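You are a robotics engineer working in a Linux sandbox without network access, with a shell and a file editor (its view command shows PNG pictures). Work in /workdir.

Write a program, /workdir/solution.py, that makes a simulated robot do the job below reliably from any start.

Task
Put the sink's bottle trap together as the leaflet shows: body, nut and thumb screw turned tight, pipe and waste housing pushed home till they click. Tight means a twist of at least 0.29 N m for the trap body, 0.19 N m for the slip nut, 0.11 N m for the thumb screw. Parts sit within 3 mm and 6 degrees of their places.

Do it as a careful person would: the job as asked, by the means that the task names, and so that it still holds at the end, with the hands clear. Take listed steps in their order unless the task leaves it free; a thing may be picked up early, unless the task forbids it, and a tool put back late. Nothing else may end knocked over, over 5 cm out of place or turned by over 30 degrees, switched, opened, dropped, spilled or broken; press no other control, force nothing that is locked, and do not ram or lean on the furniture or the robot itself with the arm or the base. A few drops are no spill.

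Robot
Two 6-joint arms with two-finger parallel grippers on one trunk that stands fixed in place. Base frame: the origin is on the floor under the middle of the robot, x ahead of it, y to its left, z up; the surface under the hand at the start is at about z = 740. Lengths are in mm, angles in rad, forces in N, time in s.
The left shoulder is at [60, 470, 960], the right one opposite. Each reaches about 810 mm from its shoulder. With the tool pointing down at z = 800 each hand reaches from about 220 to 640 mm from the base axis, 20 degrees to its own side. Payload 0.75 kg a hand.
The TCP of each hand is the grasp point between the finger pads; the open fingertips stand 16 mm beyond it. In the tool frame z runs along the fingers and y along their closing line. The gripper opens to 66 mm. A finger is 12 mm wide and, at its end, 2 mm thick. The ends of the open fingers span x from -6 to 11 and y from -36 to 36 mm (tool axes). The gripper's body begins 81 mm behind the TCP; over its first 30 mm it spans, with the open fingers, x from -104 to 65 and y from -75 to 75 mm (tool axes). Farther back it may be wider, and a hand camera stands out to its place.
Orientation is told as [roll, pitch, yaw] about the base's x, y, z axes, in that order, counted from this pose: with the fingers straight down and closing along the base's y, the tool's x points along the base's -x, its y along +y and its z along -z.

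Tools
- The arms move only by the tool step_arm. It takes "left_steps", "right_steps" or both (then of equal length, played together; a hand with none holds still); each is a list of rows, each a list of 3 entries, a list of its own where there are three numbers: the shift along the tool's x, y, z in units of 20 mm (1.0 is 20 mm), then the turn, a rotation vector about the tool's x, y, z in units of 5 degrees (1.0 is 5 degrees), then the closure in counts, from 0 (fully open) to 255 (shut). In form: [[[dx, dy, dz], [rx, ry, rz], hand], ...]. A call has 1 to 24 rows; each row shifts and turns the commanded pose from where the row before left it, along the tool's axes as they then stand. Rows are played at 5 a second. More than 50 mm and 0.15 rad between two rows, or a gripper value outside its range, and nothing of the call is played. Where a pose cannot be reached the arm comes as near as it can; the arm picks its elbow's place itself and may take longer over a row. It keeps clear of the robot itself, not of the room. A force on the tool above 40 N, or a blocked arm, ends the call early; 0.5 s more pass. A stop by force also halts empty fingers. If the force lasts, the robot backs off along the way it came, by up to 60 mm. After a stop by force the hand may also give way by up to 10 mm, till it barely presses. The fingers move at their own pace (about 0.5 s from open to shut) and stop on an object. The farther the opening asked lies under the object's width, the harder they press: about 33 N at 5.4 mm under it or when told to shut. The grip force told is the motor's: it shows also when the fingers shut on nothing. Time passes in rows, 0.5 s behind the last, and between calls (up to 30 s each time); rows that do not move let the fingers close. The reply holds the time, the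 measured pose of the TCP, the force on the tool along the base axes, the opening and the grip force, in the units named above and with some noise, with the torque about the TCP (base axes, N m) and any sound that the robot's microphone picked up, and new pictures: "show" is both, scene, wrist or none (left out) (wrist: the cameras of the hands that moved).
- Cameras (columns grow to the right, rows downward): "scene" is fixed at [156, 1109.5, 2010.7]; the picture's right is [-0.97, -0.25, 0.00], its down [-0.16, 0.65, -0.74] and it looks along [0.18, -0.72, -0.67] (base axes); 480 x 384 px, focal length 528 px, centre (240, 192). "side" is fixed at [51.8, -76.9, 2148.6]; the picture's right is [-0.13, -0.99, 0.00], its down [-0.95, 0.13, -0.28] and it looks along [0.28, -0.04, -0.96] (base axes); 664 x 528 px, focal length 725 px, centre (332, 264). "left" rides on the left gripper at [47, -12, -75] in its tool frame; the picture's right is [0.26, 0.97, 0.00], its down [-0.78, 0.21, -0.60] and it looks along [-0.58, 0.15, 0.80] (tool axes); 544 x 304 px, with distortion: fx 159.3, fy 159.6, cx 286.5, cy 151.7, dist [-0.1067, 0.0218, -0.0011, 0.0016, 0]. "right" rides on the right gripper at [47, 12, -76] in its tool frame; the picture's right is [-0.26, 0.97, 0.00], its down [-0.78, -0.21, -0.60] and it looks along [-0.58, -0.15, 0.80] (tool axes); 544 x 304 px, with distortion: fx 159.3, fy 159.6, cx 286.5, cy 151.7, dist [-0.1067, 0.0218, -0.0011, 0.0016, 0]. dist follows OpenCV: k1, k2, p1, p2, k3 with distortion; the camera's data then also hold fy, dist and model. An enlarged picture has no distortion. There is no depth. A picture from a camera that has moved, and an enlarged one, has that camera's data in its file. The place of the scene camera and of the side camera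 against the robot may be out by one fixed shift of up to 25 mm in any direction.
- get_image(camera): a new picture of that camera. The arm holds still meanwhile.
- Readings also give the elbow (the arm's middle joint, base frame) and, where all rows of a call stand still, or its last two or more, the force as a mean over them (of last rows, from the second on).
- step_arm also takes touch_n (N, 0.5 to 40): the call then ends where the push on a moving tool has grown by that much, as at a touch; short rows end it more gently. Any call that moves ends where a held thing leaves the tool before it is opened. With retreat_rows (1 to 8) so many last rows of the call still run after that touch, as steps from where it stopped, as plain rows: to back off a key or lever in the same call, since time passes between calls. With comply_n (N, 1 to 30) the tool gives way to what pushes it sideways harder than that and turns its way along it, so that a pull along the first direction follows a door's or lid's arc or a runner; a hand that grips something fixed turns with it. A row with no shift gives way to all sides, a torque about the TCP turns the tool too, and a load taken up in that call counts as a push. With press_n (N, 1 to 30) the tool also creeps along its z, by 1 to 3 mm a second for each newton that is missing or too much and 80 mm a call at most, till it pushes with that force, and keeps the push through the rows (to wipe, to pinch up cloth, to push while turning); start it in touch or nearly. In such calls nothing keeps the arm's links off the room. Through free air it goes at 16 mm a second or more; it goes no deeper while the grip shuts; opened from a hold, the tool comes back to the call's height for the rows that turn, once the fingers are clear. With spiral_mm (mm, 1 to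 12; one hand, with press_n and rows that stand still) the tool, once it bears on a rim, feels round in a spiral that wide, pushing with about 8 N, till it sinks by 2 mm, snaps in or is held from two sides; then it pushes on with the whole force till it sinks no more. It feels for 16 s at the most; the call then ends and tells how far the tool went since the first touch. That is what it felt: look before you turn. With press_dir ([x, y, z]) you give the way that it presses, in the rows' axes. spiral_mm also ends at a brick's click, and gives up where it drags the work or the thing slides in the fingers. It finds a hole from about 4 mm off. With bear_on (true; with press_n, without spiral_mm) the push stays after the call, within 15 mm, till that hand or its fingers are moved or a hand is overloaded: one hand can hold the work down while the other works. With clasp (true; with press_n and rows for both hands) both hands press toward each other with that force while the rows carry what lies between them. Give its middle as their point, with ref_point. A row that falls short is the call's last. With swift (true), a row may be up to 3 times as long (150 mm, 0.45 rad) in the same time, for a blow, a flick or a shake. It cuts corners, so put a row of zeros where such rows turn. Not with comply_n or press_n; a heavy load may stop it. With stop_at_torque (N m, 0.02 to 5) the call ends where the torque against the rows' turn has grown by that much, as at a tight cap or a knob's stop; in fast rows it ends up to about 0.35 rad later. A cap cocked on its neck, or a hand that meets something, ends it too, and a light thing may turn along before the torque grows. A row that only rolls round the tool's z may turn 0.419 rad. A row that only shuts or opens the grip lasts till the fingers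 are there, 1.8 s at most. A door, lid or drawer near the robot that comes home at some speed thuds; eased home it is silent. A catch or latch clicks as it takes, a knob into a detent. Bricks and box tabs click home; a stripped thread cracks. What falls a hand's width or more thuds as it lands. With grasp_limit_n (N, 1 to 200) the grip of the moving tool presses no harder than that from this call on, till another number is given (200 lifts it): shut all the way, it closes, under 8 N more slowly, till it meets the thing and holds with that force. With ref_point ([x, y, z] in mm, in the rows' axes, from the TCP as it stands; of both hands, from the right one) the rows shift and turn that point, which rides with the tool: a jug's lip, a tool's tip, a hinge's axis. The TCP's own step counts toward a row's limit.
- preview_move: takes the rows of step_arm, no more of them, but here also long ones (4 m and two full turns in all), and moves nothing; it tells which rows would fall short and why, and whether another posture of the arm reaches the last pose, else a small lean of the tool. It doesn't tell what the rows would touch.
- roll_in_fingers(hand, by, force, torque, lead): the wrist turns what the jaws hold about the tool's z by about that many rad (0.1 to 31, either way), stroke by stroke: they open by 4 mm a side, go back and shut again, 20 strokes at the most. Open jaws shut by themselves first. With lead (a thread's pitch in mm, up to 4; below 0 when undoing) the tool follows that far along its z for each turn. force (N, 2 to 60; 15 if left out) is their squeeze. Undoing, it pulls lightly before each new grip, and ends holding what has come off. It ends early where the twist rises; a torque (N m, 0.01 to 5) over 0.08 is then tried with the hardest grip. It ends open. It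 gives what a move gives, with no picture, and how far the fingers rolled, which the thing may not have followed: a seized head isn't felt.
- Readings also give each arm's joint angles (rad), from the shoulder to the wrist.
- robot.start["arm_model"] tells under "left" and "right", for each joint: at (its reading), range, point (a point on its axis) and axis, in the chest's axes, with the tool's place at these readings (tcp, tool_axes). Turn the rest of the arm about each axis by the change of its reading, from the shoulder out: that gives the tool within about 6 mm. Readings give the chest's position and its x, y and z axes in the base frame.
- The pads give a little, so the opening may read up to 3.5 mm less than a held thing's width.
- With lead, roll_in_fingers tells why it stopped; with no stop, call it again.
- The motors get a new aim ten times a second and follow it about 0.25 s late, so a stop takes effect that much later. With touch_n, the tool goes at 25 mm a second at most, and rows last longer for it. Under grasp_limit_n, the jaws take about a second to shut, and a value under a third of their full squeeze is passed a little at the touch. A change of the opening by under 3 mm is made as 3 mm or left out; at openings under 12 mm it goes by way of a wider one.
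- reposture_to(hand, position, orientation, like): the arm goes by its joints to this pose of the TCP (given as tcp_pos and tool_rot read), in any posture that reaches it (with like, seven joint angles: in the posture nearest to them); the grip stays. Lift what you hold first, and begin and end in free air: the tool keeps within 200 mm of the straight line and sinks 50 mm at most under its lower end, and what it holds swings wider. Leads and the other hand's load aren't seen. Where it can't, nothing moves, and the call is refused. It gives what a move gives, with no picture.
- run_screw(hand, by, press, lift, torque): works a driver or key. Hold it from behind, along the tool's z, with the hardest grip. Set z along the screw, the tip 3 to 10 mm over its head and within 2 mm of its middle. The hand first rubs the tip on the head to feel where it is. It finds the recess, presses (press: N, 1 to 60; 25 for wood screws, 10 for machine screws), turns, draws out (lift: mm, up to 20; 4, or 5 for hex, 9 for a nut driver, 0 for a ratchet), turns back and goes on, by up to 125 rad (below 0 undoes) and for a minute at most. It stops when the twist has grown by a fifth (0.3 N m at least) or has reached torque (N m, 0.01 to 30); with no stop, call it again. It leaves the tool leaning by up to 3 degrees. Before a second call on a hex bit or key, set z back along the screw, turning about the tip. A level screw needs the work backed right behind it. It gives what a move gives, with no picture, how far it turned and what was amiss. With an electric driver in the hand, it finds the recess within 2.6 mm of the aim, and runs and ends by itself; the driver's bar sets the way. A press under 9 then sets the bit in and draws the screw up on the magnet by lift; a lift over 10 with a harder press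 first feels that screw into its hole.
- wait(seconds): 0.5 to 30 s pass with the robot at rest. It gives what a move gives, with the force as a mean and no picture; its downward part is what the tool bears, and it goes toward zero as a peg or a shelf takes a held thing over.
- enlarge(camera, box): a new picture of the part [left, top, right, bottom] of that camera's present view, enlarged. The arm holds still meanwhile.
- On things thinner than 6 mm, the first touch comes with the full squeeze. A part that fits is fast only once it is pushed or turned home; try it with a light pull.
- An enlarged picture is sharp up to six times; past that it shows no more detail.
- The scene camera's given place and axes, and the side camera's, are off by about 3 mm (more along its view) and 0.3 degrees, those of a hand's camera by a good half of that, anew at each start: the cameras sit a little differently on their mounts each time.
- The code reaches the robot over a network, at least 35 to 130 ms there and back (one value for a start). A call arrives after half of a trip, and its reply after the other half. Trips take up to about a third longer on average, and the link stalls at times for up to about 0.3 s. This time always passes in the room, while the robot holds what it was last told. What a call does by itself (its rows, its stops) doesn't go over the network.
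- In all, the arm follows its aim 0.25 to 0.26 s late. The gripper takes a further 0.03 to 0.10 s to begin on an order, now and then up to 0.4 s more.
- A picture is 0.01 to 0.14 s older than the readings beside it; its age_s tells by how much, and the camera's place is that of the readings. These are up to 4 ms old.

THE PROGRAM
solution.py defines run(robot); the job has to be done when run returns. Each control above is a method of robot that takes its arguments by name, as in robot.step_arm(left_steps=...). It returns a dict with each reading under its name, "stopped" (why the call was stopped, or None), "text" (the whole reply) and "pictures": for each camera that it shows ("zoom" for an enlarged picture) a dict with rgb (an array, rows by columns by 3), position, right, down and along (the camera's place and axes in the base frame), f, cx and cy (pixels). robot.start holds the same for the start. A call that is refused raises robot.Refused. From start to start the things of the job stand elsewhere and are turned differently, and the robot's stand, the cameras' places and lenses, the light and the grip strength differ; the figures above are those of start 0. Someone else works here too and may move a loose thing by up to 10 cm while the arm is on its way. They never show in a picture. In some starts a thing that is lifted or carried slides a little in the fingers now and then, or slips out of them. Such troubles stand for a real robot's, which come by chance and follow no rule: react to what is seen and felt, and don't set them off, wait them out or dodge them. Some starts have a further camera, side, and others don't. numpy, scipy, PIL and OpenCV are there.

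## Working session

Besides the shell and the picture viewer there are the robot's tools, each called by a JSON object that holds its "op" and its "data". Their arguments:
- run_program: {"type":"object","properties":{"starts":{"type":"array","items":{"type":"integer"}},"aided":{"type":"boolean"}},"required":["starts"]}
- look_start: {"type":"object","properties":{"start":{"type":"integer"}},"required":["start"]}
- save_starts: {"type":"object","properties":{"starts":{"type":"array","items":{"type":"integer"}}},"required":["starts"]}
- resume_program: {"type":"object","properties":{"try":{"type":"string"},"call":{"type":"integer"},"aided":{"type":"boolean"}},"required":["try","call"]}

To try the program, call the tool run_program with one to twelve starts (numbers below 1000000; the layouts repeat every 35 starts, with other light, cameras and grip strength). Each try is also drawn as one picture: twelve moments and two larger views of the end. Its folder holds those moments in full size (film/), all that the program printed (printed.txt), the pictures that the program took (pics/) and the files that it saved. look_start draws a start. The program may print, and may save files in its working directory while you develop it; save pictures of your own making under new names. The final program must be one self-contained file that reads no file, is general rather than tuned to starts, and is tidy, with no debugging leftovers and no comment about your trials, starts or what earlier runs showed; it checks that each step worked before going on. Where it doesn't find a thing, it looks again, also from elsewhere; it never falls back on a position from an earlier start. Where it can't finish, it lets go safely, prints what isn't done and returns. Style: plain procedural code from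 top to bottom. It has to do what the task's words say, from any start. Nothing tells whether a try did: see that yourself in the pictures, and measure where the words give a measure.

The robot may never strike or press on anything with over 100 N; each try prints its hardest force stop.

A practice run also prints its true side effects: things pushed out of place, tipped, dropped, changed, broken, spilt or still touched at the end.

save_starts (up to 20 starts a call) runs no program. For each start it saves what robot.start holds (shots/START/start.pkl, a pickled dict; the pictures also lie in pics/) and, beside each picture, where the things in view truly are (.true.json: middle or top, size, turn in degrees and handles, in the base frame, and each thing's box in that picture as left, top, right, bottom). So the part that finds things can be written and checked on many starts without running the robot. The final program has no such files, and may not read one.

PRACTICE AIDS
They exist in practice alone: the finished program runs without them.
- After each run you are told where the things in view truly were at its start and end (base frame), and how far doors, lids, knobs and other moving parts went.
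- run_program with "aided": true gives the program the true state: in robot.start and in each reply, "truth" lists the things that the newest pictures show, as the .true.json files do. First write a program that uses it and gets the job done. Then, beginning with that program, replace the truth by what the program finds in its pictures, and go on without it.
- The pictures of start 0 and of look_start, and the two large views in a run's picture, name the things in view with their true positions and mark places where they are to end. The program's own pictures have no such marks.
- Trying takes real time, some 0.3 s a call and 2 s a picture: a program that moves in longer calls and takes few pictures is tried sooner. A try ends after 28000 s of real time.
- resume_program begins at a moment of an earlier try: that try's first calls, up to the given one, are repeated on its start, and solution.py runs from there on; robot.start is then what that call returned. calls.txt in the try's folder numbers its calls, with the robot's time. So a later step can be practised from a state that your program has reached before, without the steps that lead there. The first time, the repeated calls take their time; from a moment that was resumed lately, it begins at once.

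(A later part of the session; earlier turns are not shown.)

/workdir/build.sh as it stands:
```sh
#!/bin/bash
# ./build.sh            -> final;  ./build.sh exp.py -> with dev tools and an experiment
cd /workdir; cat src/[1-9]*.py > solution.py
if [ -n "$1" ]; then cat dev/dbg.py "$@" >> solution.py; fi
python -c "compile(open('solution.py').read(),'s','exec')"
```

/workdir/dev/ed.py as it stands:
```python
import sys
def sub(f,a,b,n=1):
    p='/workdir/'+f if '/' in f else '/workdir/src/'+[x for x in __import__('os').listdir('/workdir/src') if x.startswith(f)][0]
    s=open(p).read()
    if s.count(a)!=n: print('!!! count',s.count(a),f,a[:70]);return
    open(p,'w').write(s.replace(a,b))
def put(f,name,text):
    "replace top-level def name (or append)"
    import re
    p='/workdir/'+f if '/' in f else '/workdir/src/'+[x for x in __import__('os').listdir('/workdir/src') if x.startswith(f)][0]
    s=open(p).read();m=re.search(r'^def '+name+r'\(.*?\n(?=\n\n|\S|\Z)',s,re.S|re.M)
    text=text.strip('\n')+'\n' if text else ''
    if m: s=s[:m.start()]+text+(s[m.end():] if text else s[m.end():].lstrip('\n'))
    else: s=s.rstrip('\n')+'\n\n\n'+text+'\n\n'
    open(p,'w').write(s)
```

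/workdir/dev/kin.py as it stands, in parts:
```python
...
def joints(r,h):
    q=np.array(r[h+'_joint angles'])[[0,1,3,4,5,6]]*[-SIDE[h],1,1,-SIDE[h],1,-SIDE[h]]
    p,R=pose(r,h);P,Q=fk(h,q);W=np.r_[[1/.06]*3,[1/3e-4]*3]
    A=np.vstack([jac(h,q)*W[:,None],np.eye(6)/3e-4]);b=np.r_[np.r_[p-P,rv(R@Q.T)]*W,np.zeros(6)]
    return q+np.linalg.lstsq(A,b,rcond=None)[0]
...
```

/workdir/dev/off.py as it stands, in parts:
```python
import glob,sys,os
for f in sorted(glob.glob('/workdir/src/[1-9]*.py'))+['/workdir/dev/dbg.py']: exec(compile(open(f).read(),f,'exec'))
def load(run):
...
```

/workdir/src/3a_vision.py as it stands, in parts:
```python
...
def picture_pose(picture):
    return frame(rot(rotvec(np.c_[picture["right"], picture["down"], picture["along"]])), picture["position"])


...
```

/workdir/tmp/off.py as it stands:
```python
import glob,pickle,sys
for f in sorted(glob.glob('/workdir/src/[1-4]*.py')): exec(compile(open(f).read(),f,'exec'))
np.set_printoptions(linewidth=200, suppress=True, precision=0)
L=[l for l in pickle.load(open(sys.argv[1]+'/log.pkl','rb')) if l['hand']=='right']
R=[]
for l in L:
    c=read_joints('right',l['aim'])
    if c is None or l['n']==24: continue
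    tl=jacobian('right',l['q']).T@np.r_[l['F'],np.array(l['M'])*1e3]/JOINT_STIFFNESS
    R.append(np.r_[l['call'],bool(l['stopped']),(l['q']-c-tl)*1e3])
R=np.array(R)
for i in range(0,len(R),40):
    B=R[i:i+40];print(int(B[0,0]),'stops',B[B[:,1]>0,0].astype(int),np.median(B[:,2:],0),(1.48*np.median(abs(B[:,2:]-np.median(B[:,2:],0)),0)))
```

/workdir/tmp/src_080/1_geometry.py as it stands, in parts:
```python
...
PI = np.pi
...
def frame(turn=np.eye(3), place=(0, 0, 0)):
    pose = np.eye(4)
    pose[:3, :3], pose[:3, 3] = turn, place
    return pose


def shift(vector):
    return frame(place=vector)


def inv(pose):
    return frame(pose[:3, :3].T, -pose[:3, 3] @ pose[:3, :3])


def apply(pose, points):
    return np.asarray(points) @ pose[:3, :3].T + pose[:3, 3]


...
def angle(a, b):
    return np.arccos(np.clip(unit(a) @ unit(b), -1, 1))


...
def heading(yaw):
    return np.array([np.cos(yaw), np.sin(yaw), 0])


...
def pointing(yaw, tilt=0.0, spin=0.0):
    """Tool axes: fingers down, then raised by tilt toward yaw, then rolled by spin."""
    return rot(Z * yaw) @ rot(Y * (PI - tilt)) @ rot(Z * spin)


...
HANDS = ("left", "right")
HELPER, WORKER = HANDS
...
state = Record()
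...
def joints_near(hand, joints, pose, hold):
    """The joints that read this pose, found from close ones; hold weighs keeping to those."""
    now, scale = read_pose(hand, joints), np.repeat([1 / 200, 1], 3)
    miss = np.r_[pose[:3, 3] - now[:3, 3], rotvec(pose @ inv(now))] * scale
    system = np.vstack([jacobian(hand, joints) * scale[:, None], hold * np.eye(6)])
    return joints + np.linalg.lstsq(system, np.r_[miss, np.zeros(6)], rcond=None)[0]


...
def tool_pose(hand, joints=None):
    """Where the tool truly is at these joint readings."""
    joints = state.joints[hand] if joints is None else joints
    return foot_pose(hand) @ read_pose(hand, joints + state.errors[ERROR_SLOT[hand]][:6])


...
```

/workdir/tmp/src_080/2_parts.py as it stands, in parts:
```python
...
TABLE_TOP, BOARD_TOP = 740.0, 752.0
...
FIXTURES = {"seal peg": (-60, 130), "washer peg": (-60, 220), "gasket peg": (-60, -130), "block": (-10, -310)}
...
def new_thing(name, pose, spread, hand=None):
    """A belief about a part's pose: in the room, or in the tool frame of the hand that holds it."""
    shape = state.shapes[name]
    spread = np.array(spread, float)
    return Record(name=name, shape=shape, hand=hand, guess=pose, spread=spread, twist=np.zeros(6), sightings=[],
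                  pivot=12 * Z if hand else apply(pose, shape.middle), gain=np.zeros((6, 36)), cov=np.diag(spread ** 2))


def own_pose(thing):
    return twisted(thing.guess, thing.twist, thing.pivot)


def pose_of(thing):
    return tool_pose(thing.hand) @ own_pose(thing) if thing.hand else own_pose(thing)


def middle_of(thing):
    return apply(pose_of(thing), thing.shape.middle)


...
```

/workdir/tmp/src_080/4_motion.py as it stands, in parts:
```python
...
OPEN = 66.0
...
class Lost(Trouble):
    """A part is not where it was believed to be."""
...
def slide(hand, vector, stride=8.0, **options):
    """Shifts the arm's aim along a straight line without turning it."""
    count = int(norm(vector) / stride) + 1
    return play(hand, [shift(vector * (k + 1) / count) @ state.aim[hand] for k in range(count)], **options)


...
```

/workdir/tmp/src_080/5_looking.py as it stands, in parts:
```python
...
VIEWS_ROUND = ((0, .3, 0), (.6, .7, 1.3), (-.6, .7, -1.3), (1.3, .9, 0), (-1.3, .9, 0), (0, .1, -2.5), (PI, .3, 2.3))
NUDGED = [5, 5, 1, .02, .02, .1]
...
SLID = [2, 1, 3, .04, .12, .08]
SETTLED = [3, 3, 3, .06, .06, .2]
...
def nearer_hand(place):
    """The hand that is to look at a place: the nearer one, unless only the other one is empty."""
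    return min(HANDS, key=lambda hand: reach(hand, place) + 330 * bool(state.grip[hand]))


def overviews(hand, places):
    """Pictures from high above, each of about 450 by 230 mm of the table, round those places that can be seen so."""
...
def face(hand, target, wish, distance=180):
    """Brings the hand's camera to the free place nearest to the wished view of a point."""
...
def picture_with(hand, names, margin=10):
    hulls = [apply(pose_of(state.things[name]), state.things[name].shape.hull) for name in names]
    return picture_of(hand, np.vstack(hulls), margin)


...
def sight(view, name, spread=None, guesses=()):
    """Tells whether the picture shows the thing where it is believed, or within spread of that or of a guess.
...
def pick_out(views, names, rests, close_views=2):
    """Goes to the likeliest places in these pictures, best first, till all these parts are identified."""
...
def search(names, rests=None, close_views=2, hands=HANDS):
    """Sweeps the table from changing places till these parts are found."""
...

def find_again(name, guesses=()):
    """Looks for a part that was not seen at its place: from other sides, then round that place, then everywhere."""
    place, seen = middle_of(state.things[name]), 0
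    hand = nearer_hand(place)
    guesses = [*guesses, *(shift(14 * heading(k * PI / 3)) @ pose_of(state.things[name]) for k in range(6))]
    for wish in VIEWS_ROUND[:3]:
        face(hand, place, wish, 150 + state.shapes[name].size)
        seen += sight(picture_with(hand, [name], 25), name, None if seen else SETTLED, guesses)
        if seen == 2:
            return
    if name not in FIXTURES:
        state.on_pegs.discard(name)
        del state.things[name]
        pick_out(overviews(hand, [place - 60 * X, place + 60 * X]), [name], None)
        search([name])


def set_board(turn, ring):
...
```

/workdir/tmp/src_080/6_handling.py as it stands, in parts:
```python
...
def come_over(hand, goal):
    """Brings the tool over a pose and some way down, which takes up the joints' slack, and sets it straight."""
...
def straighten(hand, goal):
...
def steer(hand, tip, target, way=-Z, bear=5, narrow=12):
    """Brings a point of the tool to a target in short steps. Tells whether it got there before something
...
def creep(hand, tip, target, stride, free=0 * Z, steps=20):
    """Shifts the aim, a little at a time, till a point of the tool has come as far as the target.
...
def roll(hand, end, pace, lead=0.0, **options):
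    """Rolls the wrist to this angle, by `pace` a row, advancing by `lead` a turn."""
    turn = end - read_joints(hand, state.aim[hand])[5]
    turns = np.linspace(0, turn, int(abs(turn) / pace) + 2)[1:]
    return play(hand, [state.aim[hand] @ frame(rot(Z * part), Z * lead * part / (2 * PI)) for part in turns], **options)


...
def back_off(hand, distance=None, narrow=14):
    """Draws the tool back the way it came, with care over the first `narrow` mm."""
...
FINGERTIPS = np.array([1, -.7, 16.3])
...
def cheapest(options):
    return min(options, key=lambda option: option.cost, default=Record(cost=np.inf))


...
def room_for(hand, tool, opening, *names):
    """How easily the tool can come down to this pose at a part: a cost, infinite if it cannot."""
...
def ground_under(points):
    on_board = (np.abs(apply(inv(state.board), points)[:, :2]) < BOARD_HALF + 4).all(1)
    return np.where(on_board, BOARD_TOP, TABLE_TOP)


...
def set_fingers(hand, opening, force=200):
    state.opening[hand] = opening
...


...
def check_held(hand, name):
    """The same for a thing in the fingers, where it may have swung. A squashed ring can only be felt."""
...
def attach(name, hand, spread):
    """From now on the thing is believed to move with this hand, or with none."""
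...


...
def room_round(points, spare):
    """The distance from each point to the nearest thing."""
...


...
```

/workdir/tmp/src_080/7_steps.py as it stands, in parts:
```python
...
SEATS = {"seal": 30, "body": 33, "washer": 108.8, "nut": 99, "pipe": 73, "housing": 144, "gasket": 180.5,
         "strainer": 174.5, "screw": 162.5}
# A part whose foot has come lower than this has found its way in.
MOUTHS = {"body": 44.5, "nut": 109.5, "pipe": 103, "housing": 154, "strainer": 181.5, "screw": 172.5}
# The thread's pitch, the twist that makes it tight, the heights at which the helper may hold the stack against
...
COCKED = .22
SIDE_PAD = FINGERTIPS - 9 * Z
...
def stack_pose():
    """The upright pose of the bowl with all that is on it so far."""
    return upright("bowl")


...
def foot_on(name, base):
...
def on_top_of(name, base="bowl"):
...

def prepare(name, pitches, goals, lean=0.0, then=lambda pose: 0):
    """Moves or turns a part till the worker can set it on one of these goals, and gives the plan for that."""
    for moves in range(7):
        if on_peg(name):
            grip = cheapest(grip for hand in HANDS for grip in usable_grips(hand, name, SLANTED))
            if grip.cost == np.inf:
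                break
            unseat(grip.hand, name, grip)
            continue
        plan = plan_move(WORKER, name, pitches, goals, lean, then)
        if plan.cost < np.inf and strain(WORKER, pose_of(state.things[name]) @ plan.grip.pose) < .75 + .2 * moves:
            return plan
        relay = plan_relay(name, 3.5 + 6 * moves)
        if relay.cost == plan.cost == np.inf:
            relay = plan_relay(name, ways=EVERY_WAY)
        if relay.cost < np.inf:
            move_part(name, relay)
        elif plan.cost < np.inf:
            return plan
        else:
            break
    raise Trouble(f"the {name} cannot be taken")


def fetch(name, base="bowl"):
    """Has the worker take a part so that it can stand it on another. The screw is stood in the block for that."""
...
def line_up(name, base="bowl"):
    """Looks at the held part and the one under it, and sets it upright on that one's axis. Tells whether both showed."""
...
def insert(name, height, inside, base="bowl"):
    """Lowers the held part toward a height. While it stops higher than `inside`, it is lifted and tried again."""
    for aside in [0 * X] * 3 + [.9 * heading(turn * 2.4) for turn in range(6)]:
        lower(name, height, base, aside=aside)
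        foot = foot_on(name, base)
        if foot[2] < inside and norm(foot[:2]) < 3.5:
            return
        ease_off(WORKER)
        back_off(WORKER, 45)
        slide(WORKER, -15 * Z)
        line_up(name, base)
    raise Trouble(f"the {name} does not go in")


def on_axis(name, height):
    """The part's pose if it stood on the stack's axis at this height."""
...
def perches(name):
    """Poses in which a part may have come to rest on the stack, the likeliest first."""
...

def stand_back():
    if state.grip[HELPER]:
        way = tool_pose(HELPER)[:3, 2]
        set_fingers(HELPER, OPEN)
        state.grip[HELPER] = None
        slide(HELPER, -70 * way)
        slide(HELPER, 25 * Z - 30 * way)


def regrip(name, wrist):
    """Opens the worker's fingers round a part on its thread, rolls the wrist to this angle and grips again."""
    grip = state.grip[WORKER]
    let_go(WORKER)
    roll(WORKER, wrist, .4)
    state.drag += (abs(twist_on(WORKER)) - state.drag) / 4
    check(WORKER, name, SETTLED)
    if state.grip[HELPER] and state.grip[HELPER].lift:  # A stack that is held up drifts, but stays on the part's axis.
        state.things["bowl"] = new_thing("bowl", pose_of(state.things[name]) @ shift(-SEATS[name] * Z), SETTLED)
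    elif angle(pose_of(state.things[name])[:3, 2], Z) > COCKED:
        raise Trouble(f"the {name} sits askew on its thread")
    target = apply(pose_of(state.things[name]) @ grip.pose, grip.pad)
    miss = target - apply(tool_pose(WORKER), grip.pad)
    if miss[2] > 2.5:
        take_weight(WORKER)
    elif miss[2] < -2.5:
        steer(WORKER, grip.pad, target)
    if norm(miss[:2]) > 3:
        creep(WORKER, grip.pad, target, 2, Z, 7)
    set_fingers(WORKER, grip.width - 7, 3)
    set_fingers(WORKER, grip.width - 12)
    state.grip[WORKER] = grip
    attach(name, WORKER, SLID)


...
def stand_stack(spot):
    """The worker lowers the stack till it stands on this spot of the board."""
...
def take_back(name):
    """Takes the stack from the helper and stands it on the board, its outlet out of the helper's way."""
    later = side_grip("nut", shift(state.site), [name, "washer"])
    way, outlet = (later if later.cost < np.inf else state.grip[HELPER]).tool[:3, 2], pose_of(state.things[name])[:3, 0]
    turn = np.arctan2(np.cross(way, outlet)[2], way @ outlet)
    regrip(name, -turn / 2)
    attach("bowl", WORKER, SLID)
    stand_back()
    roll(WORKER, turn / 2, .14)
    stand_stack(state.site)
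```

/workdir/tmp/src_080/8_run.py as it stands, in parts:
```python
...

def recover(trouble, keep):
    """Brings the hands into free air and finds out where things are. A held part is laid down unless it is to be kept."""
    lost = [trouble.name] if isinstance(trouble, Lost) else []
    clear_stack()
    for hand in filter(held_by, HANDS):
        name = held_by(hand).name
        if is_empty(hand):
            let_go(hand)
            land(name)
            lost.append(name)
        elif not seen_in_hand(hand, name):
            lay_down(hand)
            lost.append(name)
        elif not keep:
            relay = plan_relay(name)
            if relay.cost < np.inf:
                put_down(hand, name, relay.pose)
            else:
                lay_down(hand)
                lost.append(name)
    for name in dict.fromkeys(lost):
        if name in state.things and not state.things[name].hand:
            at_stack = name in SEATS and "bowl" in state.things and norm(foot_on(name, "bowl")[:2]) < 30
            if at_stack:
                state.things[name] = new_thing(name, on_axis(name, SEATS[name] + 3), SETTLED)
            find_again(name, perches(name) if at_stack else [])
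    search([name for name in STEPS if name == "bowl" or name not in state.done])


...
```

```bash
cd /workdir; grep -n "joints_near" -r src dev | head; sed -n '/^def joints_near/,/^$/p' src/1_geometry.py; grep -n "picture_pose\|state.mount" -r src dev | head; cat dev/dbg.py; cat dry.sh s.sh
```

```text
src/1_geometry.py:159:def joints_near(hand, joints, pose, hold):
src/4_motion.py:81:        state.joints[hand] = joints_near(hand, joints, frame(turn, reply[hand + "_tcp_pos"]), 1)
src/3a_vision.py:10:    state.joints[hand] = joints_near(hand, state.joints[hand], picture_pose(picture) @ inv(state.mount[hand]), .03)
def joints_near(hand, joints, pose, hold):
    """The joints that read this pose, found from close ones; hold weighs keeping to those."""
    now, scale = read_pose(hand, joints), np.repeat([1 / 200, 1], 3)
    miss = np.r_[pose[:3, 3] - now[:3, 3], rotvec(pose @ inv(now))] * scale
    system = np.vstack([jacobian(hand, joints) * scale[:, None], hold * np.eye(6)])
    return joints + np.linalg.lstsq(system, np.r_[miss, np.zeros(6)], rcond=None)[0]

src/1_geometry.py:187:    mount = state.mount[hand]
src/4_motion.py:223:    state.mount = {hand: inv(state.aim[hand]) @ picture_pose(state.lens[hand]) for hand in HANDS}
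src/3a_vision.py:3:def picture_pose(picture):
src/3a_vision.py:10:    state.joints[hand] = joints_near(hand, state.joints[hand], picture_pose(picture) @ inv(state.mount[hand]), .03)
dev/dbg.py:38:    pickle.dump(dict(views=[{k:x for k,x in vars(v).items() if k!='maps'} for v in VIEWS],mount=state.mount,errors=state.errors,wood=state.wood,cov=state.errors_cov),open('views.pkl','wb'))
dev/dbg.py:40:    cam=cam or ('side' if 'side' in state.lens else 'scene');c=state.lens[cam];d=apply(inv(picture_pose(c)),P)
dev/off.py:5:    state.mount=D['mount'];state.errors, state.errors_cov = np.zeros(36), np.diag(ERROR_SPREAD ** 2);state.things, state.sighted = {}, []
# ======== dev only
import pickle, time, os, traceback, sys
DEV_LINE=sys._getframe().f_lineno
np.set_printoptions(linewidth=200, suppress=True, precision=2)
TRUE_NAMES={'trap bowl':'bowl','bowl seal':'seal','pipe washer':'washer','waste gasket':'gasket','slip nut':'nut','inlet pipe':'pipe','waste housing':'housing','waste strainer':'strainer','thumb screw':'screw','trap body':'body','trap board':'board','trap leaflet':'leaflet'}
VIEWS=[]; LOG=[]; TRUTH={}; CALLS=[0]; NOISY=[-9]
def say(*a):
    with open('o.txt','a') as f: print(*a,file=f)
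class Spy:
    def __init__(s,robot): s.r=robot; s.start=robot.start; s.Refused=robot.Refused; s.eat(robot.start)
    def eat(s,r):
        for t in r.get('truth') or []: TRUTH[TRUE_NAMES.get(t['name'],t['name'])]=t
    def __getattr__(s,n):
        def f(**k):
            CALLS[0]+=1
            r=getattr(s.r,n)(**k); s.eat(r)
            if n not in('enlarge','get_image'):
                x=[l for l in r['text'].split('\n') if not l.startswith(('right_','chest','left_','time','truth','stops so')) and 'joints allow' not in l]
                if x or r['stopped']:
                    if CALLS[0]>NOISY[0]+2 or r['stopped'] or 'heard' in r['text']: say('   !!',CALLS[0],*[l.replace('; the commanded pose is now the measured one','').replace(', approached as far as the arm can','') for l in x or [r['stopped']]])
                    NOISY[0]=CALLS[0]
                h=k.get('hand') or ('left' if 'left_steps' in k else 'right')
                note(r);state.aim[h]=PENDING[0];q=state.joints[h];c=read_joints(h,state.aim[h]);p=tool_pose(h)[:3,3];F=np.array(r[h+'_force']);b=bearing(h,p)
                LOG.append(dict(call=CALLS[0],hand=h,q=q,aim=state.aim[h],F=F,M=r[h+'_moment'],n=len(k.get(h+'_steps',[])),rows=k.get(h+'_steps'),stopped=r['stopped'],t=r['time']))
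                with open('moves.txt','a') as g: print(CALLS[0],n[:4] if n!='step_arm' else '',h[0],len(k.get(h+'_steps',[])),f'r{reach(h,p):.1f} t{b*550:.1f} z{p[2]:.1f} F {F@heading(b):.0f} {F@heading(b+PI/2):.0f} {F[2]:.1f} Mz',r[h+'_moment'][2],'w',r[h+'_gripper_width'],r[h+'_grip_force'],f'q6 {q[5]:.2f} lag',*((q-c)*1e3).round().astype(int) if c is not None else '',*[f'{a}={b}' for a,b in k.items() if 'steps' not in a and n=='step_arm'],x or '',file=g)
            return r
        return f
def _peek(r,h):
    q=np.array(r[h+'_joint angles'])[[0,1,3,4,5,6]];q[[0,3,5]]*=-SIDE[h];return q
PENDING=[None];_order=order
def order(hand,aim,control,/,**k): PENDING[0]=aim;return _order(hand,aim,control,**k)
_snapshot=snapshot
def snapshot(hand,box):
    v=_snapshot(hand,box); v.truth=dict(TRUTH); v.call=CALLS[0]; v.tag=[]; v.dots=[]; cv2.imwrite(f'v{v.call}.png',v.rgb[...,::-1])
    VIEWS.append(Record(**{k:x for k,x in vars(v).items() if k not in('rgb','maps')})); return v
def dump():
    pickle.dump(LOG,open('log.pkl','wb'))
    pickle.dump(dict(views=[{k:x for k,x in vars(v).items() if k!='maps'} for v in VIEWS],mount=state.mount,errors=state.errors,wood=state.wood,cov=state.errors_cov),open('views.pkl','wb'))
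def outside(P,rad,cam=None):
    cam=cam or ('side' if 'side' in state.lens else 'scene');c=state.lens[cam];d=apply(inv(picture_pose(c)),P)
    u=c['f']*d[:2]/d[2]+[c['cx'],c['cy']];r=c['f']*rad/d[2]
    return state.robot.enlarge(camera=cam,box=[int(max(x,0)) for x in np.r_[u-r,u+r]])
def tr(n):
    t=TRUTH[n];return f"{n} {t['centre']} yaw {t['yaw']} tilt {t['tilt']} z {t['foot_top_z']}"
_edge_maps=edge_maps;_kept=[]
def edge_maps(view,scale):
    if not any(v is view for v in _kept):
        _kept.append(view)
        if len(_kept)>2: _kept.pop(0).maps={}
    return _edge_maps(view,scale)
def _dots(view,shape,pose):
    try: view.__dict__.setdefault('dots',[]).append(project(view,clear_outline(view,shape,pose,1.5,())[0]).astype(np.float32))
    except Exception: pass
def desc(n):
    t=state.things[n];P=pose_of(t);s=f"{n} at {P[:3,3].round(1)} tilt {np.degrees(angle(P[:3,2],Z)):.1f}"
    if t.hand: O=own_pose(t);s+=f" in hand {O[:3,3].round(1)} axis {(O[:3,2]*57.3).round(1)}"
    return s
_match=match;LAST=[]
def match(view,thing,others=()):
    s=_match(view,thing,others);LAST.append(s);del LAST[:-30];return s
_sight=sight
def sight(view,name,spread=None,guesses=()):
    del LAST[:];old=state.things[name];ok=_sight(view,name,spread,guesses);LAST[1:]=sorted(LAST[1:],key=lambda s:s.support)[-1:];view.tag.append(name+('' if ok else '?'));t=state.things[name]
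    _dots(view,t.shape,t.sightings[-1].pose if ok else LAST[-1].pose)
    say(f"#{view.call} {view.hand[0]} sight {'ok' if ok else 'FAIL'}{' new' if t is not old else ''}",' '.join(f's{s.support:.2f} h{s.share:.2f} x{s.surprise:.0f}' for s in LAST),desc(name));return ok
_identify=identify
def identify(hand,place,names,*a):
    before=set(state.things);ok=_identify(hand,place,names,*a);say(f'#{CALLS[0]} identify',place.round(),set(state.things)-before or 'NOTHING');return ok
def checkpoint(tag):
    say(f'== checkpoint {tag} call {CALLS[0]} t {state.reply["time"]}')
    pickle.dump(({k:v for k,v in vars(state).items() if k not in('robot',)},CALLS[0],TRUTH),open(f'cp_{tag}.pkl','wb'))
def restore(robot):
    """Loads the checkpoint whose readings match this start, if any."""
    import glob
    if robot.start['time']==0: _start_up(Spy(robot));return False
    for f in sorted(glob.glob('/workdir/runs/*/cp_*.pkl'),reverse=True):
        o=open(os.path.dirname(f)+'/o.txt').read();tag=os.path.basename(f)[3:-4]
        t=[float(l.split()[-1]) for l in o.split('\n') if l.startswith(f'== checkpoint {tag} ')]
        if not t or abs(t[-1]-robot.start['time'])>40: continue
        d,c,T=pickle.load(open(f,'rb'))
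        if all(norm(np.subtract(d['reply'][h+'_tcp_pos'],robot.start[h+'_tcp_pos']))<.9 for h in HANDS):
            vars(state).update(d);state.heard="";CALLS[0]=c;TRUTH.update(T);state.robot=Spy(robot);note(robot.start);say('restored',f);upgrade();return True
    raise RuntimeError('no checkpoint %s %s'%(robot.start['time'],robot.start['left_tcp_pos']))
_steer=steer
def steer(hand,tip,target,*a,**k):
    c=CALLS[0];ok=_steer(hand,tip,target,*a,**k);m=apply(tool_pose(hand),tip)-target;q=state.joints[hand][0]
    say(f'#{CALLS[0]} {hand[0]} steer {CALLS[0]-c} steps {"ok" if ok else "HIT"} rad {m@heading(q):.1f} tan {m@heading(q+PI/2):.1f} z {m[2]:.1f} F {state.reply[hand+"_force"]} reach {reach(hand,target):.0f}');return ok
_pick=pick
def pick(hand,name,grip):
    T=pose_of(state.things[name])@grip.pose;say(f'#{CALLS[0]} PICK {name} {hand} w {grip.width} wall {grip.wall} tilt {np.degrees(angle(T[:3,2],-Z)):.0f} slant {T[2,1]:.2f} cost {grip.cost:.2f}')
    _pick(hand,name,grip);say('   width',state.width[hand],state.reply[hand+'_grip_force'])
def photo(hand,P,rad,tag):
    v=picture_of(hand,P,rad);v.tag.append(tag);return v
def turn_no(first):
    import glob
    return len([d for d in glob.glob('/workdir/runs/*/film.png') if int(d.split('/')[3][:3])>=first])
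def inhand(hand,name,tag,z0=10):
    v=photo(hand,apply(tool_pose(hand),Z*z0),42,tag);best=None
    for z in (z0-4,z0,z0+4):
        for p in (-.5,-.25,0,.25,.5):
            s=_match(v,new_thing(name,frame(rot(Y*(PI+p)),[1,0,z])@shift(-SHAPES[name].middle),[2,1,3,.05,.12,.05],hand))
            if best is None or s.support>best.support: best=s
    O=camera_mount(hand)@best.pose;return f's{best.support:.2f} mid {apply(O,SHAPES[name].middle).round(1)} ax {(O[:2,2]*57.3).round()}'
def S(seat): return f'seat {seat[:3,3].round(1)} tilt {np.degrees(angle(seat[:3,2],Z)):.1f} bowl {stack_pose()[:3,3].round(1)}'
def upgrade():
    state.heard=""
    if not isinstance(getattr(state,'grip',None),dict): g=getattr(state,'grip',None);state.grip={h:g if held_by(h) else None for h in HANDS}
_back_off=back_off
def back_off(hand,*a,**k):
    c=len(LOG);p=apply(tool_pose(hand),FINGERTIPS);w=approach_way(tool_pose(hand));_back_off(hand,*a,**k);q=state.joints[hand][0]
    D=np.array([apply(tool_pose(hand,l['q']),FINGERTIPS)-p for l in LOG[c:]]);D-=np.outer(D@w,w)
    if np.abs(D[:-1]).max()>2: say(f'#{CALLS[0]} back_off rad',(D@heading(q)).round(1),'tan',np.abs(D[:-1]@heading(q+PI/2)).max().round(1))
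def cp(tag): pause('right');checkpoint(tag)
_stroke=stroke
def stroke(*a):
    c=len(LOG);ok=_stroke(*a);say(f'#{CALLS[0]} stroke',ok,f'drag {state.drag}',' '.join(f"{l['q'][5]:.2f}:{l['M'][2]:.2f}" for l in LOG[c:]),'w',state.width['right']);return ok
def T(*ns): state.robot.get_image(camera='scene');say('   T',*[tr(n) for n in ns])
def resync(hand):
    for k in range(8):
        if not slide(hand,Z*(3 if k%4<2 else -3),touch_n=.5): return
    say('no resync')
_press=press
def press(hand,*a):
    c=len(LOG);p=tool_pose(hand)[:3,3];ok=_press(hand,*a);h=heading(state.joints[hand][0])
    say(f'#{CALLS[0]} press',ok,' '.join(f"{l['F'][2]:.0f}:{(tool_pose(hand,l['q'])[:3,3]-p)@h:.1f}/{tool_pose(hand,l['q'])[2,3]-p[2]:.1f}" for l in LOG[c:]));return ok

def tru(n): return tr(n) if n in TRUTH else n+' ?'
_recover=recover;NREC=[0]
def recover(trouble,keep):
    say(f'#{CALLS[0]} TROUBLE',trouble,'>'.join(f.name for f in traceback.extract_tb(trouble.__traceback__)[1:] if f.lineno<DEV_LINE))
    if TRUTH:
        for c in ('scene','side'):
            if c in state.lens: state.robot.get_image(camera=c)
        say('   T',*[tru(n) for n in {'bowl',getattr(trouble,'name','bowl'),list(STEPS)[len(state.done)]}])
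    state.trouble=(getattr(trouble,'name',None),str(trouble));cp(f't{CALLS[0]}');state.trouble=None;dump();_recover(trouble,keep)
_seat_of=seat_of
def seat_of(name):
    s=_seat_of(name);say(f'#{CALLS[0]} SEAT',name,S(s));return s
_carry_out=carry_out
def carry_out(name):
    if name in state.done: return
    _carry_out(name);cp(name);dump()
    if name==LAST_STEP: raise Trouble('enough')
_survey=survey
def survey(o):
    try: _survey(o)
    except Exception: say('SURVEY TROUBLE',traceback.format_exc()[-500:]);raise
_find_parts=find_parts
def find_parts():
    if not state.things: _find_parts();cp('survey')
    elif getattr(state,'trouble',None):
        n,t=state.trouble;state.trouble=None;_recover(Lost(n) if n else Trouble(t),1)
_put_down=put_down
def put_down(hand,name,pose):
    say(f'#{CALLS[0]} PUT {name} at',pose[:3,3].round(),'lean',np.degrees(angle(pose[:3,2],Z)).round());_put_down(hand,name,pose)
_steady=steady
def steady(name):
    _steady(name);g=state.grip[HELPER];say(f'#{CALLS[0]} STEADY h {g.height} lift {g.lift} w {state.width[HELPER]}')
_start_up=start_up;_run=run;LAST_STEP=None
def start_up(robot): pass
def run(robot):
    try: restore(robot);_run(state.robot);say('END done',len(state.done),'t',state.reply['time'],'cpu',time.process_time().__round__())
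    except Exception: say('EXC',traceback.format_exc()[-900:]);print('EXC')
    finally: dump()
#!/bin/bash
cd /workdir; export OMP_NUM_THREADS=1; echo "$@" | tr ' ' '\n' | timeout 560 xargs -P2 -n1 python dev/dry.py 2>&1 | sort -n -s -k1,1
#!/bin/bash
# s.sh [n newest runs]: troubles of each
cd /workdir; date +%H:%M
for R in $(ls -d runs/* | tail -${1:-1}); do echo "$R: $(grep '^== checkpoint' $R/o.txt | grep -v ' t[0-9]* call' | tail -1 | cut -d' ' -f3-) $(grep '^END' $R/o.txt)"; grep -E "${G:-TROUBLE|EXC|!!|   T }" $R/o.txt | head -${N:-8} | cut -c1-${W:-200}; done
```

```bash
cd /workdir; cat src/3b_finding.py; sed -n 1,40p src/1_geometry.py
```

```text
# ---------------------------------------------------------------- finding parts in a picture

# The leans of its axis (degrees) at which a part comes to rest; the first is how it is laid out.
RESTS = {"bowl": (0, 180, 84), "seal": (0, 18), "body": (91, 0, 180), "washer": (0, 23), "nut": (0, 180, 90),
         "pipe": (87.4, 0, 180), "housing": (0, 180, 72, 90), "gasket": (0, 18), "strainer": (0, 180, 38, 160),
         "screw": (90, 180, 68)}
RINGS = ("seal", "washer", "gasket")
PEG_HEIGHT = 10.0


def resting_poses(shape, lean, level):
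    """The part's poses at rest over the origin, in steps of yaw."""
    outlet = max((pose[:2, 2] for _, pose in shape.pieces), key=norm)
    steps, rolls = max(1, int(max(shape.size, 32) * np.sin(lean))), [0]
    if norm(outlet) > .5 and steps > 1:
        rolls = np.array([1.31, -1.31]) - np.arctan2(outlet[1], outlet[0])
    elif norm(outlet) > .5:
        steps = 30
    for roll in rolls:
        for yaw in np.arange(steps) * 2 * PI / steps:
            turn = rot(Z * yaw) @ rot(Y * lean) @ rot(Z * roll)
            yield frame(turn, np.r_[-(turn @ shape.middle)[:2], level - (shape.hull @ turn[2]).min()])


def from_above(view):
    """The picture redrawn as if its camera looked straight down, at two pixels to the mm."""
    camera = tool_pose(view.hand, view.joints[view.hand]) @ camera_mount(view.hand)
    above = frame(pointing(0), camera[:3, 3])
    height = camera[2, 3] - BOARD_TOP - 15
    lens = np.array([[view.f, 0, view.centre[0]], [0, view.f, view.centre[1]], [0, 0, 1]])
    warp = np.diag([2 * height, 2 * height, 1]) @ (inv(above) @ camera)[:3, :3] @ np.linalg.inv(lens)
    rows, columns = view.rgb.shape[:2]
    corners = np.array([[0, 0, 1], [columns, 0, 1], [0, rows, 1], [columns, rows, 1]]) @ warp.T
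    corners = np.clip(corners[:, :2] / np.maximum(corners[:, 2:], .05), -1000, 1000)
    low = corners.min(0)
    warp = np.array([[1, 0, -low[0]], [0, 1, -low[1]], [0, 0, 1]]) @ warp
    rgb = cv2.warpPerspective(view.rgb, warp, (np.ptp(corners, axis=0) + 9).astype(int).tolist(),
                              borderMode=cv2.BORDER_REPLICATE)
    return Record(rgb=rgb, f=2 * height, centre=-low, maps={}, pose=above, to_view=inv(camera) @ above)


def busy_spots(view, top):
    """Places on the table where edges of many directions meet, as they do on a part."""
    maps = np.maximum(edge_maps(top, .35)[:, PAD:-PAD, PAD:-PAD], 0)
    busy = np.sort([cv2.GaussianBlur(m, (0, 0), 13) for m in maps], axis=0)[:8].mean(0)
    rows, columns = np.nonzero((busy == cv2.dilate(busy, np.ones((25, 25)))) & (busy > .0025))
    points = np.c_[np.c_[columns, rows] / .35 - top.centre, np.full(len(rows), top.f)] / 2
    seen = apply(top.to_view, points)
    spots = apply(top.pose, points)[in_picture(view, seen) & unhidden(view, seen)]
    return spots[(spots[:, 0] > 170) & (spots[:, 0] < 780) & (np.abs(spots[:, 1]) < 680)]


def tints(rgb):
    """Redness and yellowness of colours, free of their brightness."""
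    light = np.log(rgb + 8.0)
    return light[..., :2] - light[..., 1:]


def wood_tint(views):
    """The board's tint in a camera, by which that camera's colour cast is allowed for."""
    tint = tints(np.array([view.rgb[::4, ::4] for view in views])).reshape(-1, 2)
    warmth = tint @ [.5, .85]
    return np.median(tint[warmth > np.percentile(warmth, 90) - .2], 0)


def coloured_like(name, hand, rgb):
    """Which of these pixels have the colour of the part or of paper."""
    red, yellow = np.moveaxis(tints(rgb) - state.wood[hand], -1, 0)
    cool, crimson = -(1.05 * red + 1.75 * yellow), red - .55 * yellow
    light, burnt = np.log(rgb.mean(-1) + 8), rgb.min(-1) > 225
    if name == "seal":
        return (light < np.percentile(light, 65) - .55) & (cool < 1.9) & (crimson < .2)
    if name == "washer":
        return cool > 1.9
    if name == "gasket":
        return crimson > .17
    if name == "screw":
        return (yellow > .15) & (crimson < -.13)
    if name == "paper":
        return (np.abs(cool - .95) < .3) & (np.abs(crimson) < .07) & ~burnt
    return (cool > .55) & (cool < 2) & (crimson < .17) | burnt


def colour_match(name, view, shape, pose):
    """From 0 to 1: the part's colour inside its outline, none in its bore, and no leaflet round it."""
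    middle = apply(pose, shape.middle)
    across = unit(np.cross(middle, X))
    grid = np.linspace(-1.3, 1.3, 27) * shape.size
    points = (middle + grid[:, None, None] * across + grid[:, None] * unit(np.cross(middle, across))).reshape(-1, 3)
    points = points[in_picture(view, points) & unhidden(view, points)]
    inside = np.isfinite(ray_hits(shape, apply(inv(pose), points), unit(points) @ pose[:3, :3])).any(1)
    pixels = np.round(project(view, points)).astype(int)
    sides = ConvexHull(project(view, apply(pose, shape.hull))).equations
    outside = (pixels @ sides[:, :2].T + sides[:, 2]).max(1) > -1
    if inside.sum() < 5 or outside.sum() < 5:
        return 0
    rgb = view.rgb[pixels[:, 1], pixels[:, 0]]
    like = coloured_like(name, view.hand, rgb)
    bore = ~inside & ~outside
    merit = like[inside].mean() * (1 - .6 * like[bore].sum() / (bore.sum() + 15))
    return merit * (1 - .8 * coloured_like("paper", view.hand, rgb)[outside].mean())


def best_rests(top, name, lean, spot):
    """The few resting poses near a spot whose outlines match the edges best, with their scores."""
    shape = state.shapes[name]
    scale, radius = (.35, 26) if shape.size > 25 else (.6, 40)
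    scored = []
    for pose in resting_poses(shape, np.radians(lean), BOARD_TOP + PEG_HEIGHT * (name in state.on_pegs)):
        pose = inv(top.pose) @ shift(spot * [1, 1, 0]) @ pose
        scores = shift_scores(top, scale, *outline(shape, pose, shape.size / 10), radius)
        row, column = np.unravel_index(scores.argmax(), scores.shape)
        scored.append((scores.max(), shift(np.r_[column - radius, row - radius, 0] / (2 * scale)) @ pose))
    return sorted(scored, key=lambda pair: -pair[0])[:3]


def candidates(view, wanted, spots=None):
    """Likely poses in one picture for the wanted parts, {name: leans}, at given spots or anywhere."""
    top = from_above(view)
    spots = busy_spots(view, top) if spots is None else spots
    found = []
    for name, leans in wanted.items():
        shape = state.shapes[name]
        colour = cv2.blur(coloured_like(name, view.hand, top.rgb[::4, ::4]).astype(np.float32), (35, 35))
        bests = []
        for spot, lean in itertools.product(spots, leans):
            pixel = project(top, apply(inv(top.pose), spot)).astype(int) // 4
            column, row = np.clip(pixel, 0, np.array(colour.shape[::-1]) - 1)
            if colour[row, column] > (.15 if shape.size > 40 else .015):
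                bests += [(score * colour_match(name, view, shape, top.to_view @ pose), top.pose @ pose)
                          for score, pose in best_rests(top, name, lean, spot)]
        for score, pose in sorted(bests, key=lambda pair: -pair[0])[:5 + len(leans) // 3]:
            sway = .03 if len(leans) < 5 else .1
            thing = new_thing(name, pose, [3, 3, 6, sway, sway, .12])
            _, by_arms, by_own = expected_view(thing, view)
            thing.gain = np.linalg.solve(by_own, by_arms)
            sighting = match(view, thing) if score > .03 else None
            if sighting and sighting.share > .5:
                seen = top.pose @ inv(top.to_view) @ sighting.pose
                merit = sighting.support ** 2 * colour_match(name, view, shape, sighting.pose) * sighting.share ** .3
                found.append(Record(name=name, pose=seen, place=apply(seen, shape.middle), merit=merit, sighting=sighting))
    view.maps = {}
    return sorted(found, key=lambda candidate: -candidate.merit)


"""Puts the bottle trap together in the leaflet's order.

The hand cameras find the parts by fitting their outlines. Every fit also refines a model of
each arm's own errors, so that the arms can be steered by their joint readings.
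Lengths are in mm, angles in rad, poses are 4x4 matrices.
"""
import itertools
from types import SimpleNamespace as Record

import cv2
import numpy as np
from numpy.linalg import norm
from scipy.spatial import ConvexHull
from scipy.spatial.transform import Rotation

# ---------------------------------------------------------------- geometry

X, Y, Z = np.eye(3)
PI = np.pi


def rot(vector):
    return cv2.Rodrigues(np.array(vector, float))[0]


def rotvec(matrix):
    return cv2.Rodrigues(np.array(matrix[:3, :3]))[0].ravel()


def frame(turn=np.eye(3), place=(0, 0, 0)):
    pose = np.eye(4)
    pose[:3, :3], pose[:3, 3] = turn, place
    return pose


def shift(vector):
    return frame(place=vector)


def inv(pose):
```

```bash
cd /workdir; cp -r src tmp/src_082; cat > tmp/e83.py <<'EOF'
import sys; sys.path.insert(0,'/workdir/dev')
from ed import *
sub('3a','''    state.joints[hand] = joints_near(hand, state.joints[hand], picture_pose(picture) @ inv(state.mount[hand]), .03)
''','')
sub('1_','''def joints_near(hand, joints, pose, hold):
    """The joints that read this pose, found from close ones; hold weighs keeping to those."""''','''def joints_near(hand, joints, pose):
    """The joints that agree best with both of these readings."""''')
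sub('1_','hold * np.eye(6)','np.eye(6)')
sub('4_','reply[hand + "_tcp_pos"]), 1)','reply[hand + "_tcp_pos"]))')
sub('7_','"strainer": 181.5','"strainer": 182.5')
sub('7_','''        slide(WORKER, -15 * Z)
        line_up(name, base)
''','''        slide(WORKER, -15 * Z)
        attach(base, None, [1.5, 1.5, 1, .015, .015, .05])
        line_up(name, base)
''')
put('7_','stand_back','''
def stand_back():
    """Opens the helper's fingers and draws them straight off the stack."""
    if state.grip[HELPER]:
        pad, way = apply(tool_pose(HELPER), SIDE_PAD), tool_pose(HELPER)[:3, 2]
        set_fingers(HELPER, OPEN)
        state.grip[HELPER] = None
        creep(HELPER, SIDE_PAD, pad - 45 * way, 6)
        slide(HELPER, -25 * way)
        slide(HELPER, 25 * Z - 30 * way)


def hang_bowl():
    """Starts a new belief that the bowl is on the body's axis, as it is once their threads have caught."""
    state.things["bowl"] = new_thing("bowl", pose_of(state.things["body"]) @ shift(-SEATS["body"] * Z), SETTLED)
''')
sub('7_','''    if state.grip[HELPER] and state.grip[HELPER].lift:  # A stack that is held up drifts, but stays on the part's axis.
        state.things["bowl"] = new_thing("bowl", pose_of(state.things[name]) @ shift(-SEATS[name] * Z), SETTLED)
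''','''    if state.grip[HELPER] and state.grip[HELPER].lift:
        hang_bowl()
''')
sub('7_','''    roll(WORKER, turn / 2, .14)
    stand_stack(state.site)''','''    roll(WORKER, turn / 2, .14)
    check_held(WORKER, name)
    hang_bowl()
    attach("bowl", WORKER, SLID)
    straighten(WORKER, frame(stack_pose()[:3, :3], state.site) @ inv(own_pose(state.things["bowl"])))
    stand_stack(state.site)''')
sub('7_','''def prepare(name, pitches''','''def nudge(name):
    """Pushes a part over or aside with the shut fingertips, toward free room on the board."""
    middle, options = middle_of(state.things[name]), []
    hull = apply(pose_of(state.things[name]), state.shapes[name].hull)
    height = max(hull[:, 2].max() - .25 * np.ptp(hull[:, 2]), BOARD_TOP + 2)
    for hand, yaw in itertools.product(HANDS, np.arange(24) * PI / 12):
        way = heading(yaw)
        depth = ((middle - hull) @ way).max()
        start = np.r_[middle[:2], height] - (depth + 16) * way
        tool = frame(pointing(yaw), start) @ shift(-FINGERTIPS)
        room = min(room_round(hull + distance * way, [name]).min() for distance in (15, 35))
        if room > 3 and not state.grip[hand] and ground_under([middle + 70 * way]) == BOARD_TOP:
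            cost = sum(room_for(hand, pose, 0, name) for pose in (tool, shift(50 * way) @ tool)) + depth / 10 + 10 / room
            options.append(Record(hand=hand, tool=tool, start=start, way=way, cost=cost))
    push = cheapest(options)
    if push.cost < np.inf:
        state.opening[push.hand] = 0
        come_over(push.hand, push.tool)
        if steer(push.hand, FINGERTIPS, push.start):
            creep(push.hand, FINGERTIPS, push.start + 50 * push.way, 8)
            state.things[name] = new_thing(name, shift(30 * push.way) @ pose_of(state.things[name]), NUDGED)
        back_off(push.hand)
        set_fingers(push.hand, OPEN)


def prepare(name, pitches''')
sub('7_','''        elif plan.cost < np.inf:
            return plan
        else:
            break
''','''        elif plan.cost < np.inf:
            return plan
        elif state.things[name].hand:
            break
        else:
            nudge(name)
            raise Lost(name)
''')
put('5_','find_again','''
def find_again(name, guesses=()):
    """Looks for a part that was not seen at its place: from other sides, then round that place, then everywhere."""
    place, pose, seen = middle_of(state.things[name]), pose_of(state.things[name]), 0
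    hand = nearer_hand(place)
    guesses = [*guesses, *(shift(14 * ring * heading(k * PI / 3 / ring)) @ pose for ring in (1, 2) for k in range(6 * ring))]
    for wish in VIEWS_ROUND[1:5] if name == "bowl" else VIEWS_ROUND[:3]:
        face(hand, place, wish, 150 + state.shapes[name].size)
        seen += sight(picture_with(hand, [name], 32), name, None if seen else SETTLED, guesses)
        if seen == 2:
            return
    if name not in FIXTURES:
        state.on_pegs.discard(name)
        del state.things[name]
        pick_out(overviews(hand, [place - 60 * X, place + 60 * X]), [name], None)
        search([name])
''')
sub('8_','''def recover(trouble, keep):''','''def is_at_stack(name):
    return name in SEATS and {name, "bowl"} <= set(state.things) and norm(foot_on(name, "bowl")[:2]) < 30


def is_loose(name):
    return name in state.things and not state.things[name].hand


def look_for(name):
    """Finds a lost part again. One that was at the stack is sought there first, and so is the stack itself."""
    if name in ("bowl", "body") and is_loose("body") and is_at_stack("body"):  # The body hides the bowl.
        state.things["body"] = new_thing("body", on_axis("body", SEATS["body"] + 3), SETTLED)
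        find_again("body", perches("body"))
        pose = pose_of(state.things["body"])
        if angle(pose[:3, 2], Z) < COCKED and pose[2, 3] > BOARD_TOP + SEATS["body"] - 5:
            hang_bowl()
        elif not on_top_of("body"):
            find_again("bowl")
    elif is_at_stack(name):
        find_again("bowl")
        state.things[name] = new_thing(name, on_axis(name, SEATS[name] + 3), SETTLED)
        find_again(name, perches(name))
    else:
        find_again(name)


def recover(trouble, keep):''')
sub('8_','''    for name in dict.fromkeys(lost):
        if name in state.things and not state.things[name].hand:
            at_stack = name in SEATS and "bowl" in state.things and norm(foot_on(name, "bowl")[:2]) < 30
            if at_stack:
                state.things[name] = new_thing(name, on_axis(name, SEATS[name] + 3), SETTLED)
            find_again(name, perches(name) if at_stack else [])
''','''    for name in filter(is_loose, dict.fromkeys(lost)):
        look_for(name)
''')
EOF
python tmp/e83.py; ./build.sh dev/full.py && echo built; grep -E "TROUBLE|   T " runs/081_start2[4]/o.txt | cut -c1-220 | head; grep -E "TROUBLE|   T " runs/081_start30/o.txt | cut -c1-220 | head -6; cat dev/off.py
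```

```text
built
#606 TROUBLE the body is not where it was screw_on>seat_of
   T bowl [327.0, -73.0, 773.0] yaw 147.0 tilt 0 z [752.0, 795.0] body [328.0, -85.0, 824.0] yaw -86.0 tilt 0 z [785.0, 863.0]
#663 TROUBLE the bowl is not where it was screw_on>bring_over>peek_at
   T bowl [355.0, -61.0, 841.0] yaw -65.0 tilt 1 z [819.0, 863.0] body [361.0, -51.0, 892.0] yaw 62.0 tilt 1 z [852.0, 931.0]
#687 TROUBLE the body is not where it was recover>put_down>check
   T bowl [485.0, -213.0, 773.0] yaw 115.0 tilt 0 z [752.0, 795.0] body [479.0, -224.0, 824.0] yaw -118.0 tilt 0 z [785.0, 863.0]
#821 TROUBLE the body is not where it was screw_on>fetch>prepare>move_part>put_down>check
   T bowl [521.0, -280.0, 773.0] yaw -121.0 tilt 0 z [752.0, 795.0] body [533.0, -279.0, 824.0] yaw 6.0 tilt 0 z [785.0, 863.0]
#943 TROUBLE the body is not where it was screw_on>fetch>prepare>move_part>put_down>check
   T bowl [528.0, -294.0, 773.0] yaw -103.0 tilt 0 z [752.0, 795.0] body [538.0, -289.0, 824.0] yaw 23.0 tilt 0 z [785.0, 863.0]
#141 TROUBLE the gasket is not where it was place_bowl>clear_site>move_part>pick>take>grasp>check
   T gasket [451.0, -236.0, 764.0] yaw -84.0 tilt 0 z [762.0, 766.0] bowl [510.0, -136.0, 773.0] yaw 40.0 tilt 0 z [752.0, 795.0]
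#457 TROUBLE the seal is not where it was lay_in>put_on>fetch>prepare>unseat>check
   T bowl [397.0, -170.0, 773.0] yaw -81.0 tilt 0 z [752.0, 795.0] seal [474.0, 22.0, 780.0] yaw -55.0 tilt 90 z [742.0, 819.0]
#474 TROUBLE the seal cannot be taken lay_in>put_on>fetch>prepare
   T bowl [397.0, -170.0, 773.0] yaw -81.0 tilt 0 z [752.0, 795.0] seal [474.0, 22.0, 780.0] yaw -55.0 tilt 90 z [742.0, 819.0]
import glob,sys,os
for f in sorted(glob.glob('/workdir/src/[1-9]*.py'))+['/workdir/dev/dbg.py']: exec(compile(open(f).read(),f,'exec'))
def load(run):
    D=pickle.load(open(f'/workdir/runs/{run}/views.pkl','rb'));V=[Record(maps={},**v) for v in D['views']]
    state.mount=D['mount'];state.errors, state.errors_cov = np.zeros(36), np.diag(ERROR_SPREAD ** 2);state.things, state.sighted = {}, []
    state.joints=V[0].joints; state.saved=D; state.shapes=dict(SHAPES); state.on_pegs=set(RINGS)
    return V
def drawn(v,shape,pose,z=1.5):
    im=cv2.resize(v.rgb,None,fx=z,fy=z,interpolation=cv2.INTER_CUBIC);P=clear_outline(v,shape,pose,1.5,())[0];uv=(project(v,P)+.5)*z-.5
    for u in uv: cv2.circle(im,tuple(np.round(u*16).astype(int).tolist()),10,(0,255,0),-1,cv2.LINE_AA,4)
    lo=np.maximum(uv.min(0)-12,0).astype(int);hi=(uv.max(0)+12).astype(int)
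    return im[lo[1]:hi[1],lo[0]:hi[0]]
def sheet(ims,cols,sc=1):
    from PIL import Image
    sys.path.insert(0,'/workdir/tmp');from mont import mont
    if os.path.exists('/workdir/tmp/m1.png'): os.remove('/workdir/tmp/m1.png')
    mont([Image.fromarray(np.ascontiguousarray(i)) for i in ims],'/workdir/tmp/m1.png',cols,sc)
def say(*a): print(*a)
def loadcp(run,tag):
    d,c,T=pickle.load(open(glob.glob(f'/workdir/runs/{run}*/cp_{tag}.pkl')[0],'rb'));vars(state).update(d);upgrade()

def view(run,call):
    d=glob.glob(f'/workdir/runs/{run}')[0];v=[v for v in pickle.load(open(d+'/views.pkl','rb'))['views'] if v['call']==call][0]
    return Record(maps={},rgb=cv2.imread(f'{d}/v{call}.png')[...,::-1].copy(),**v)
```

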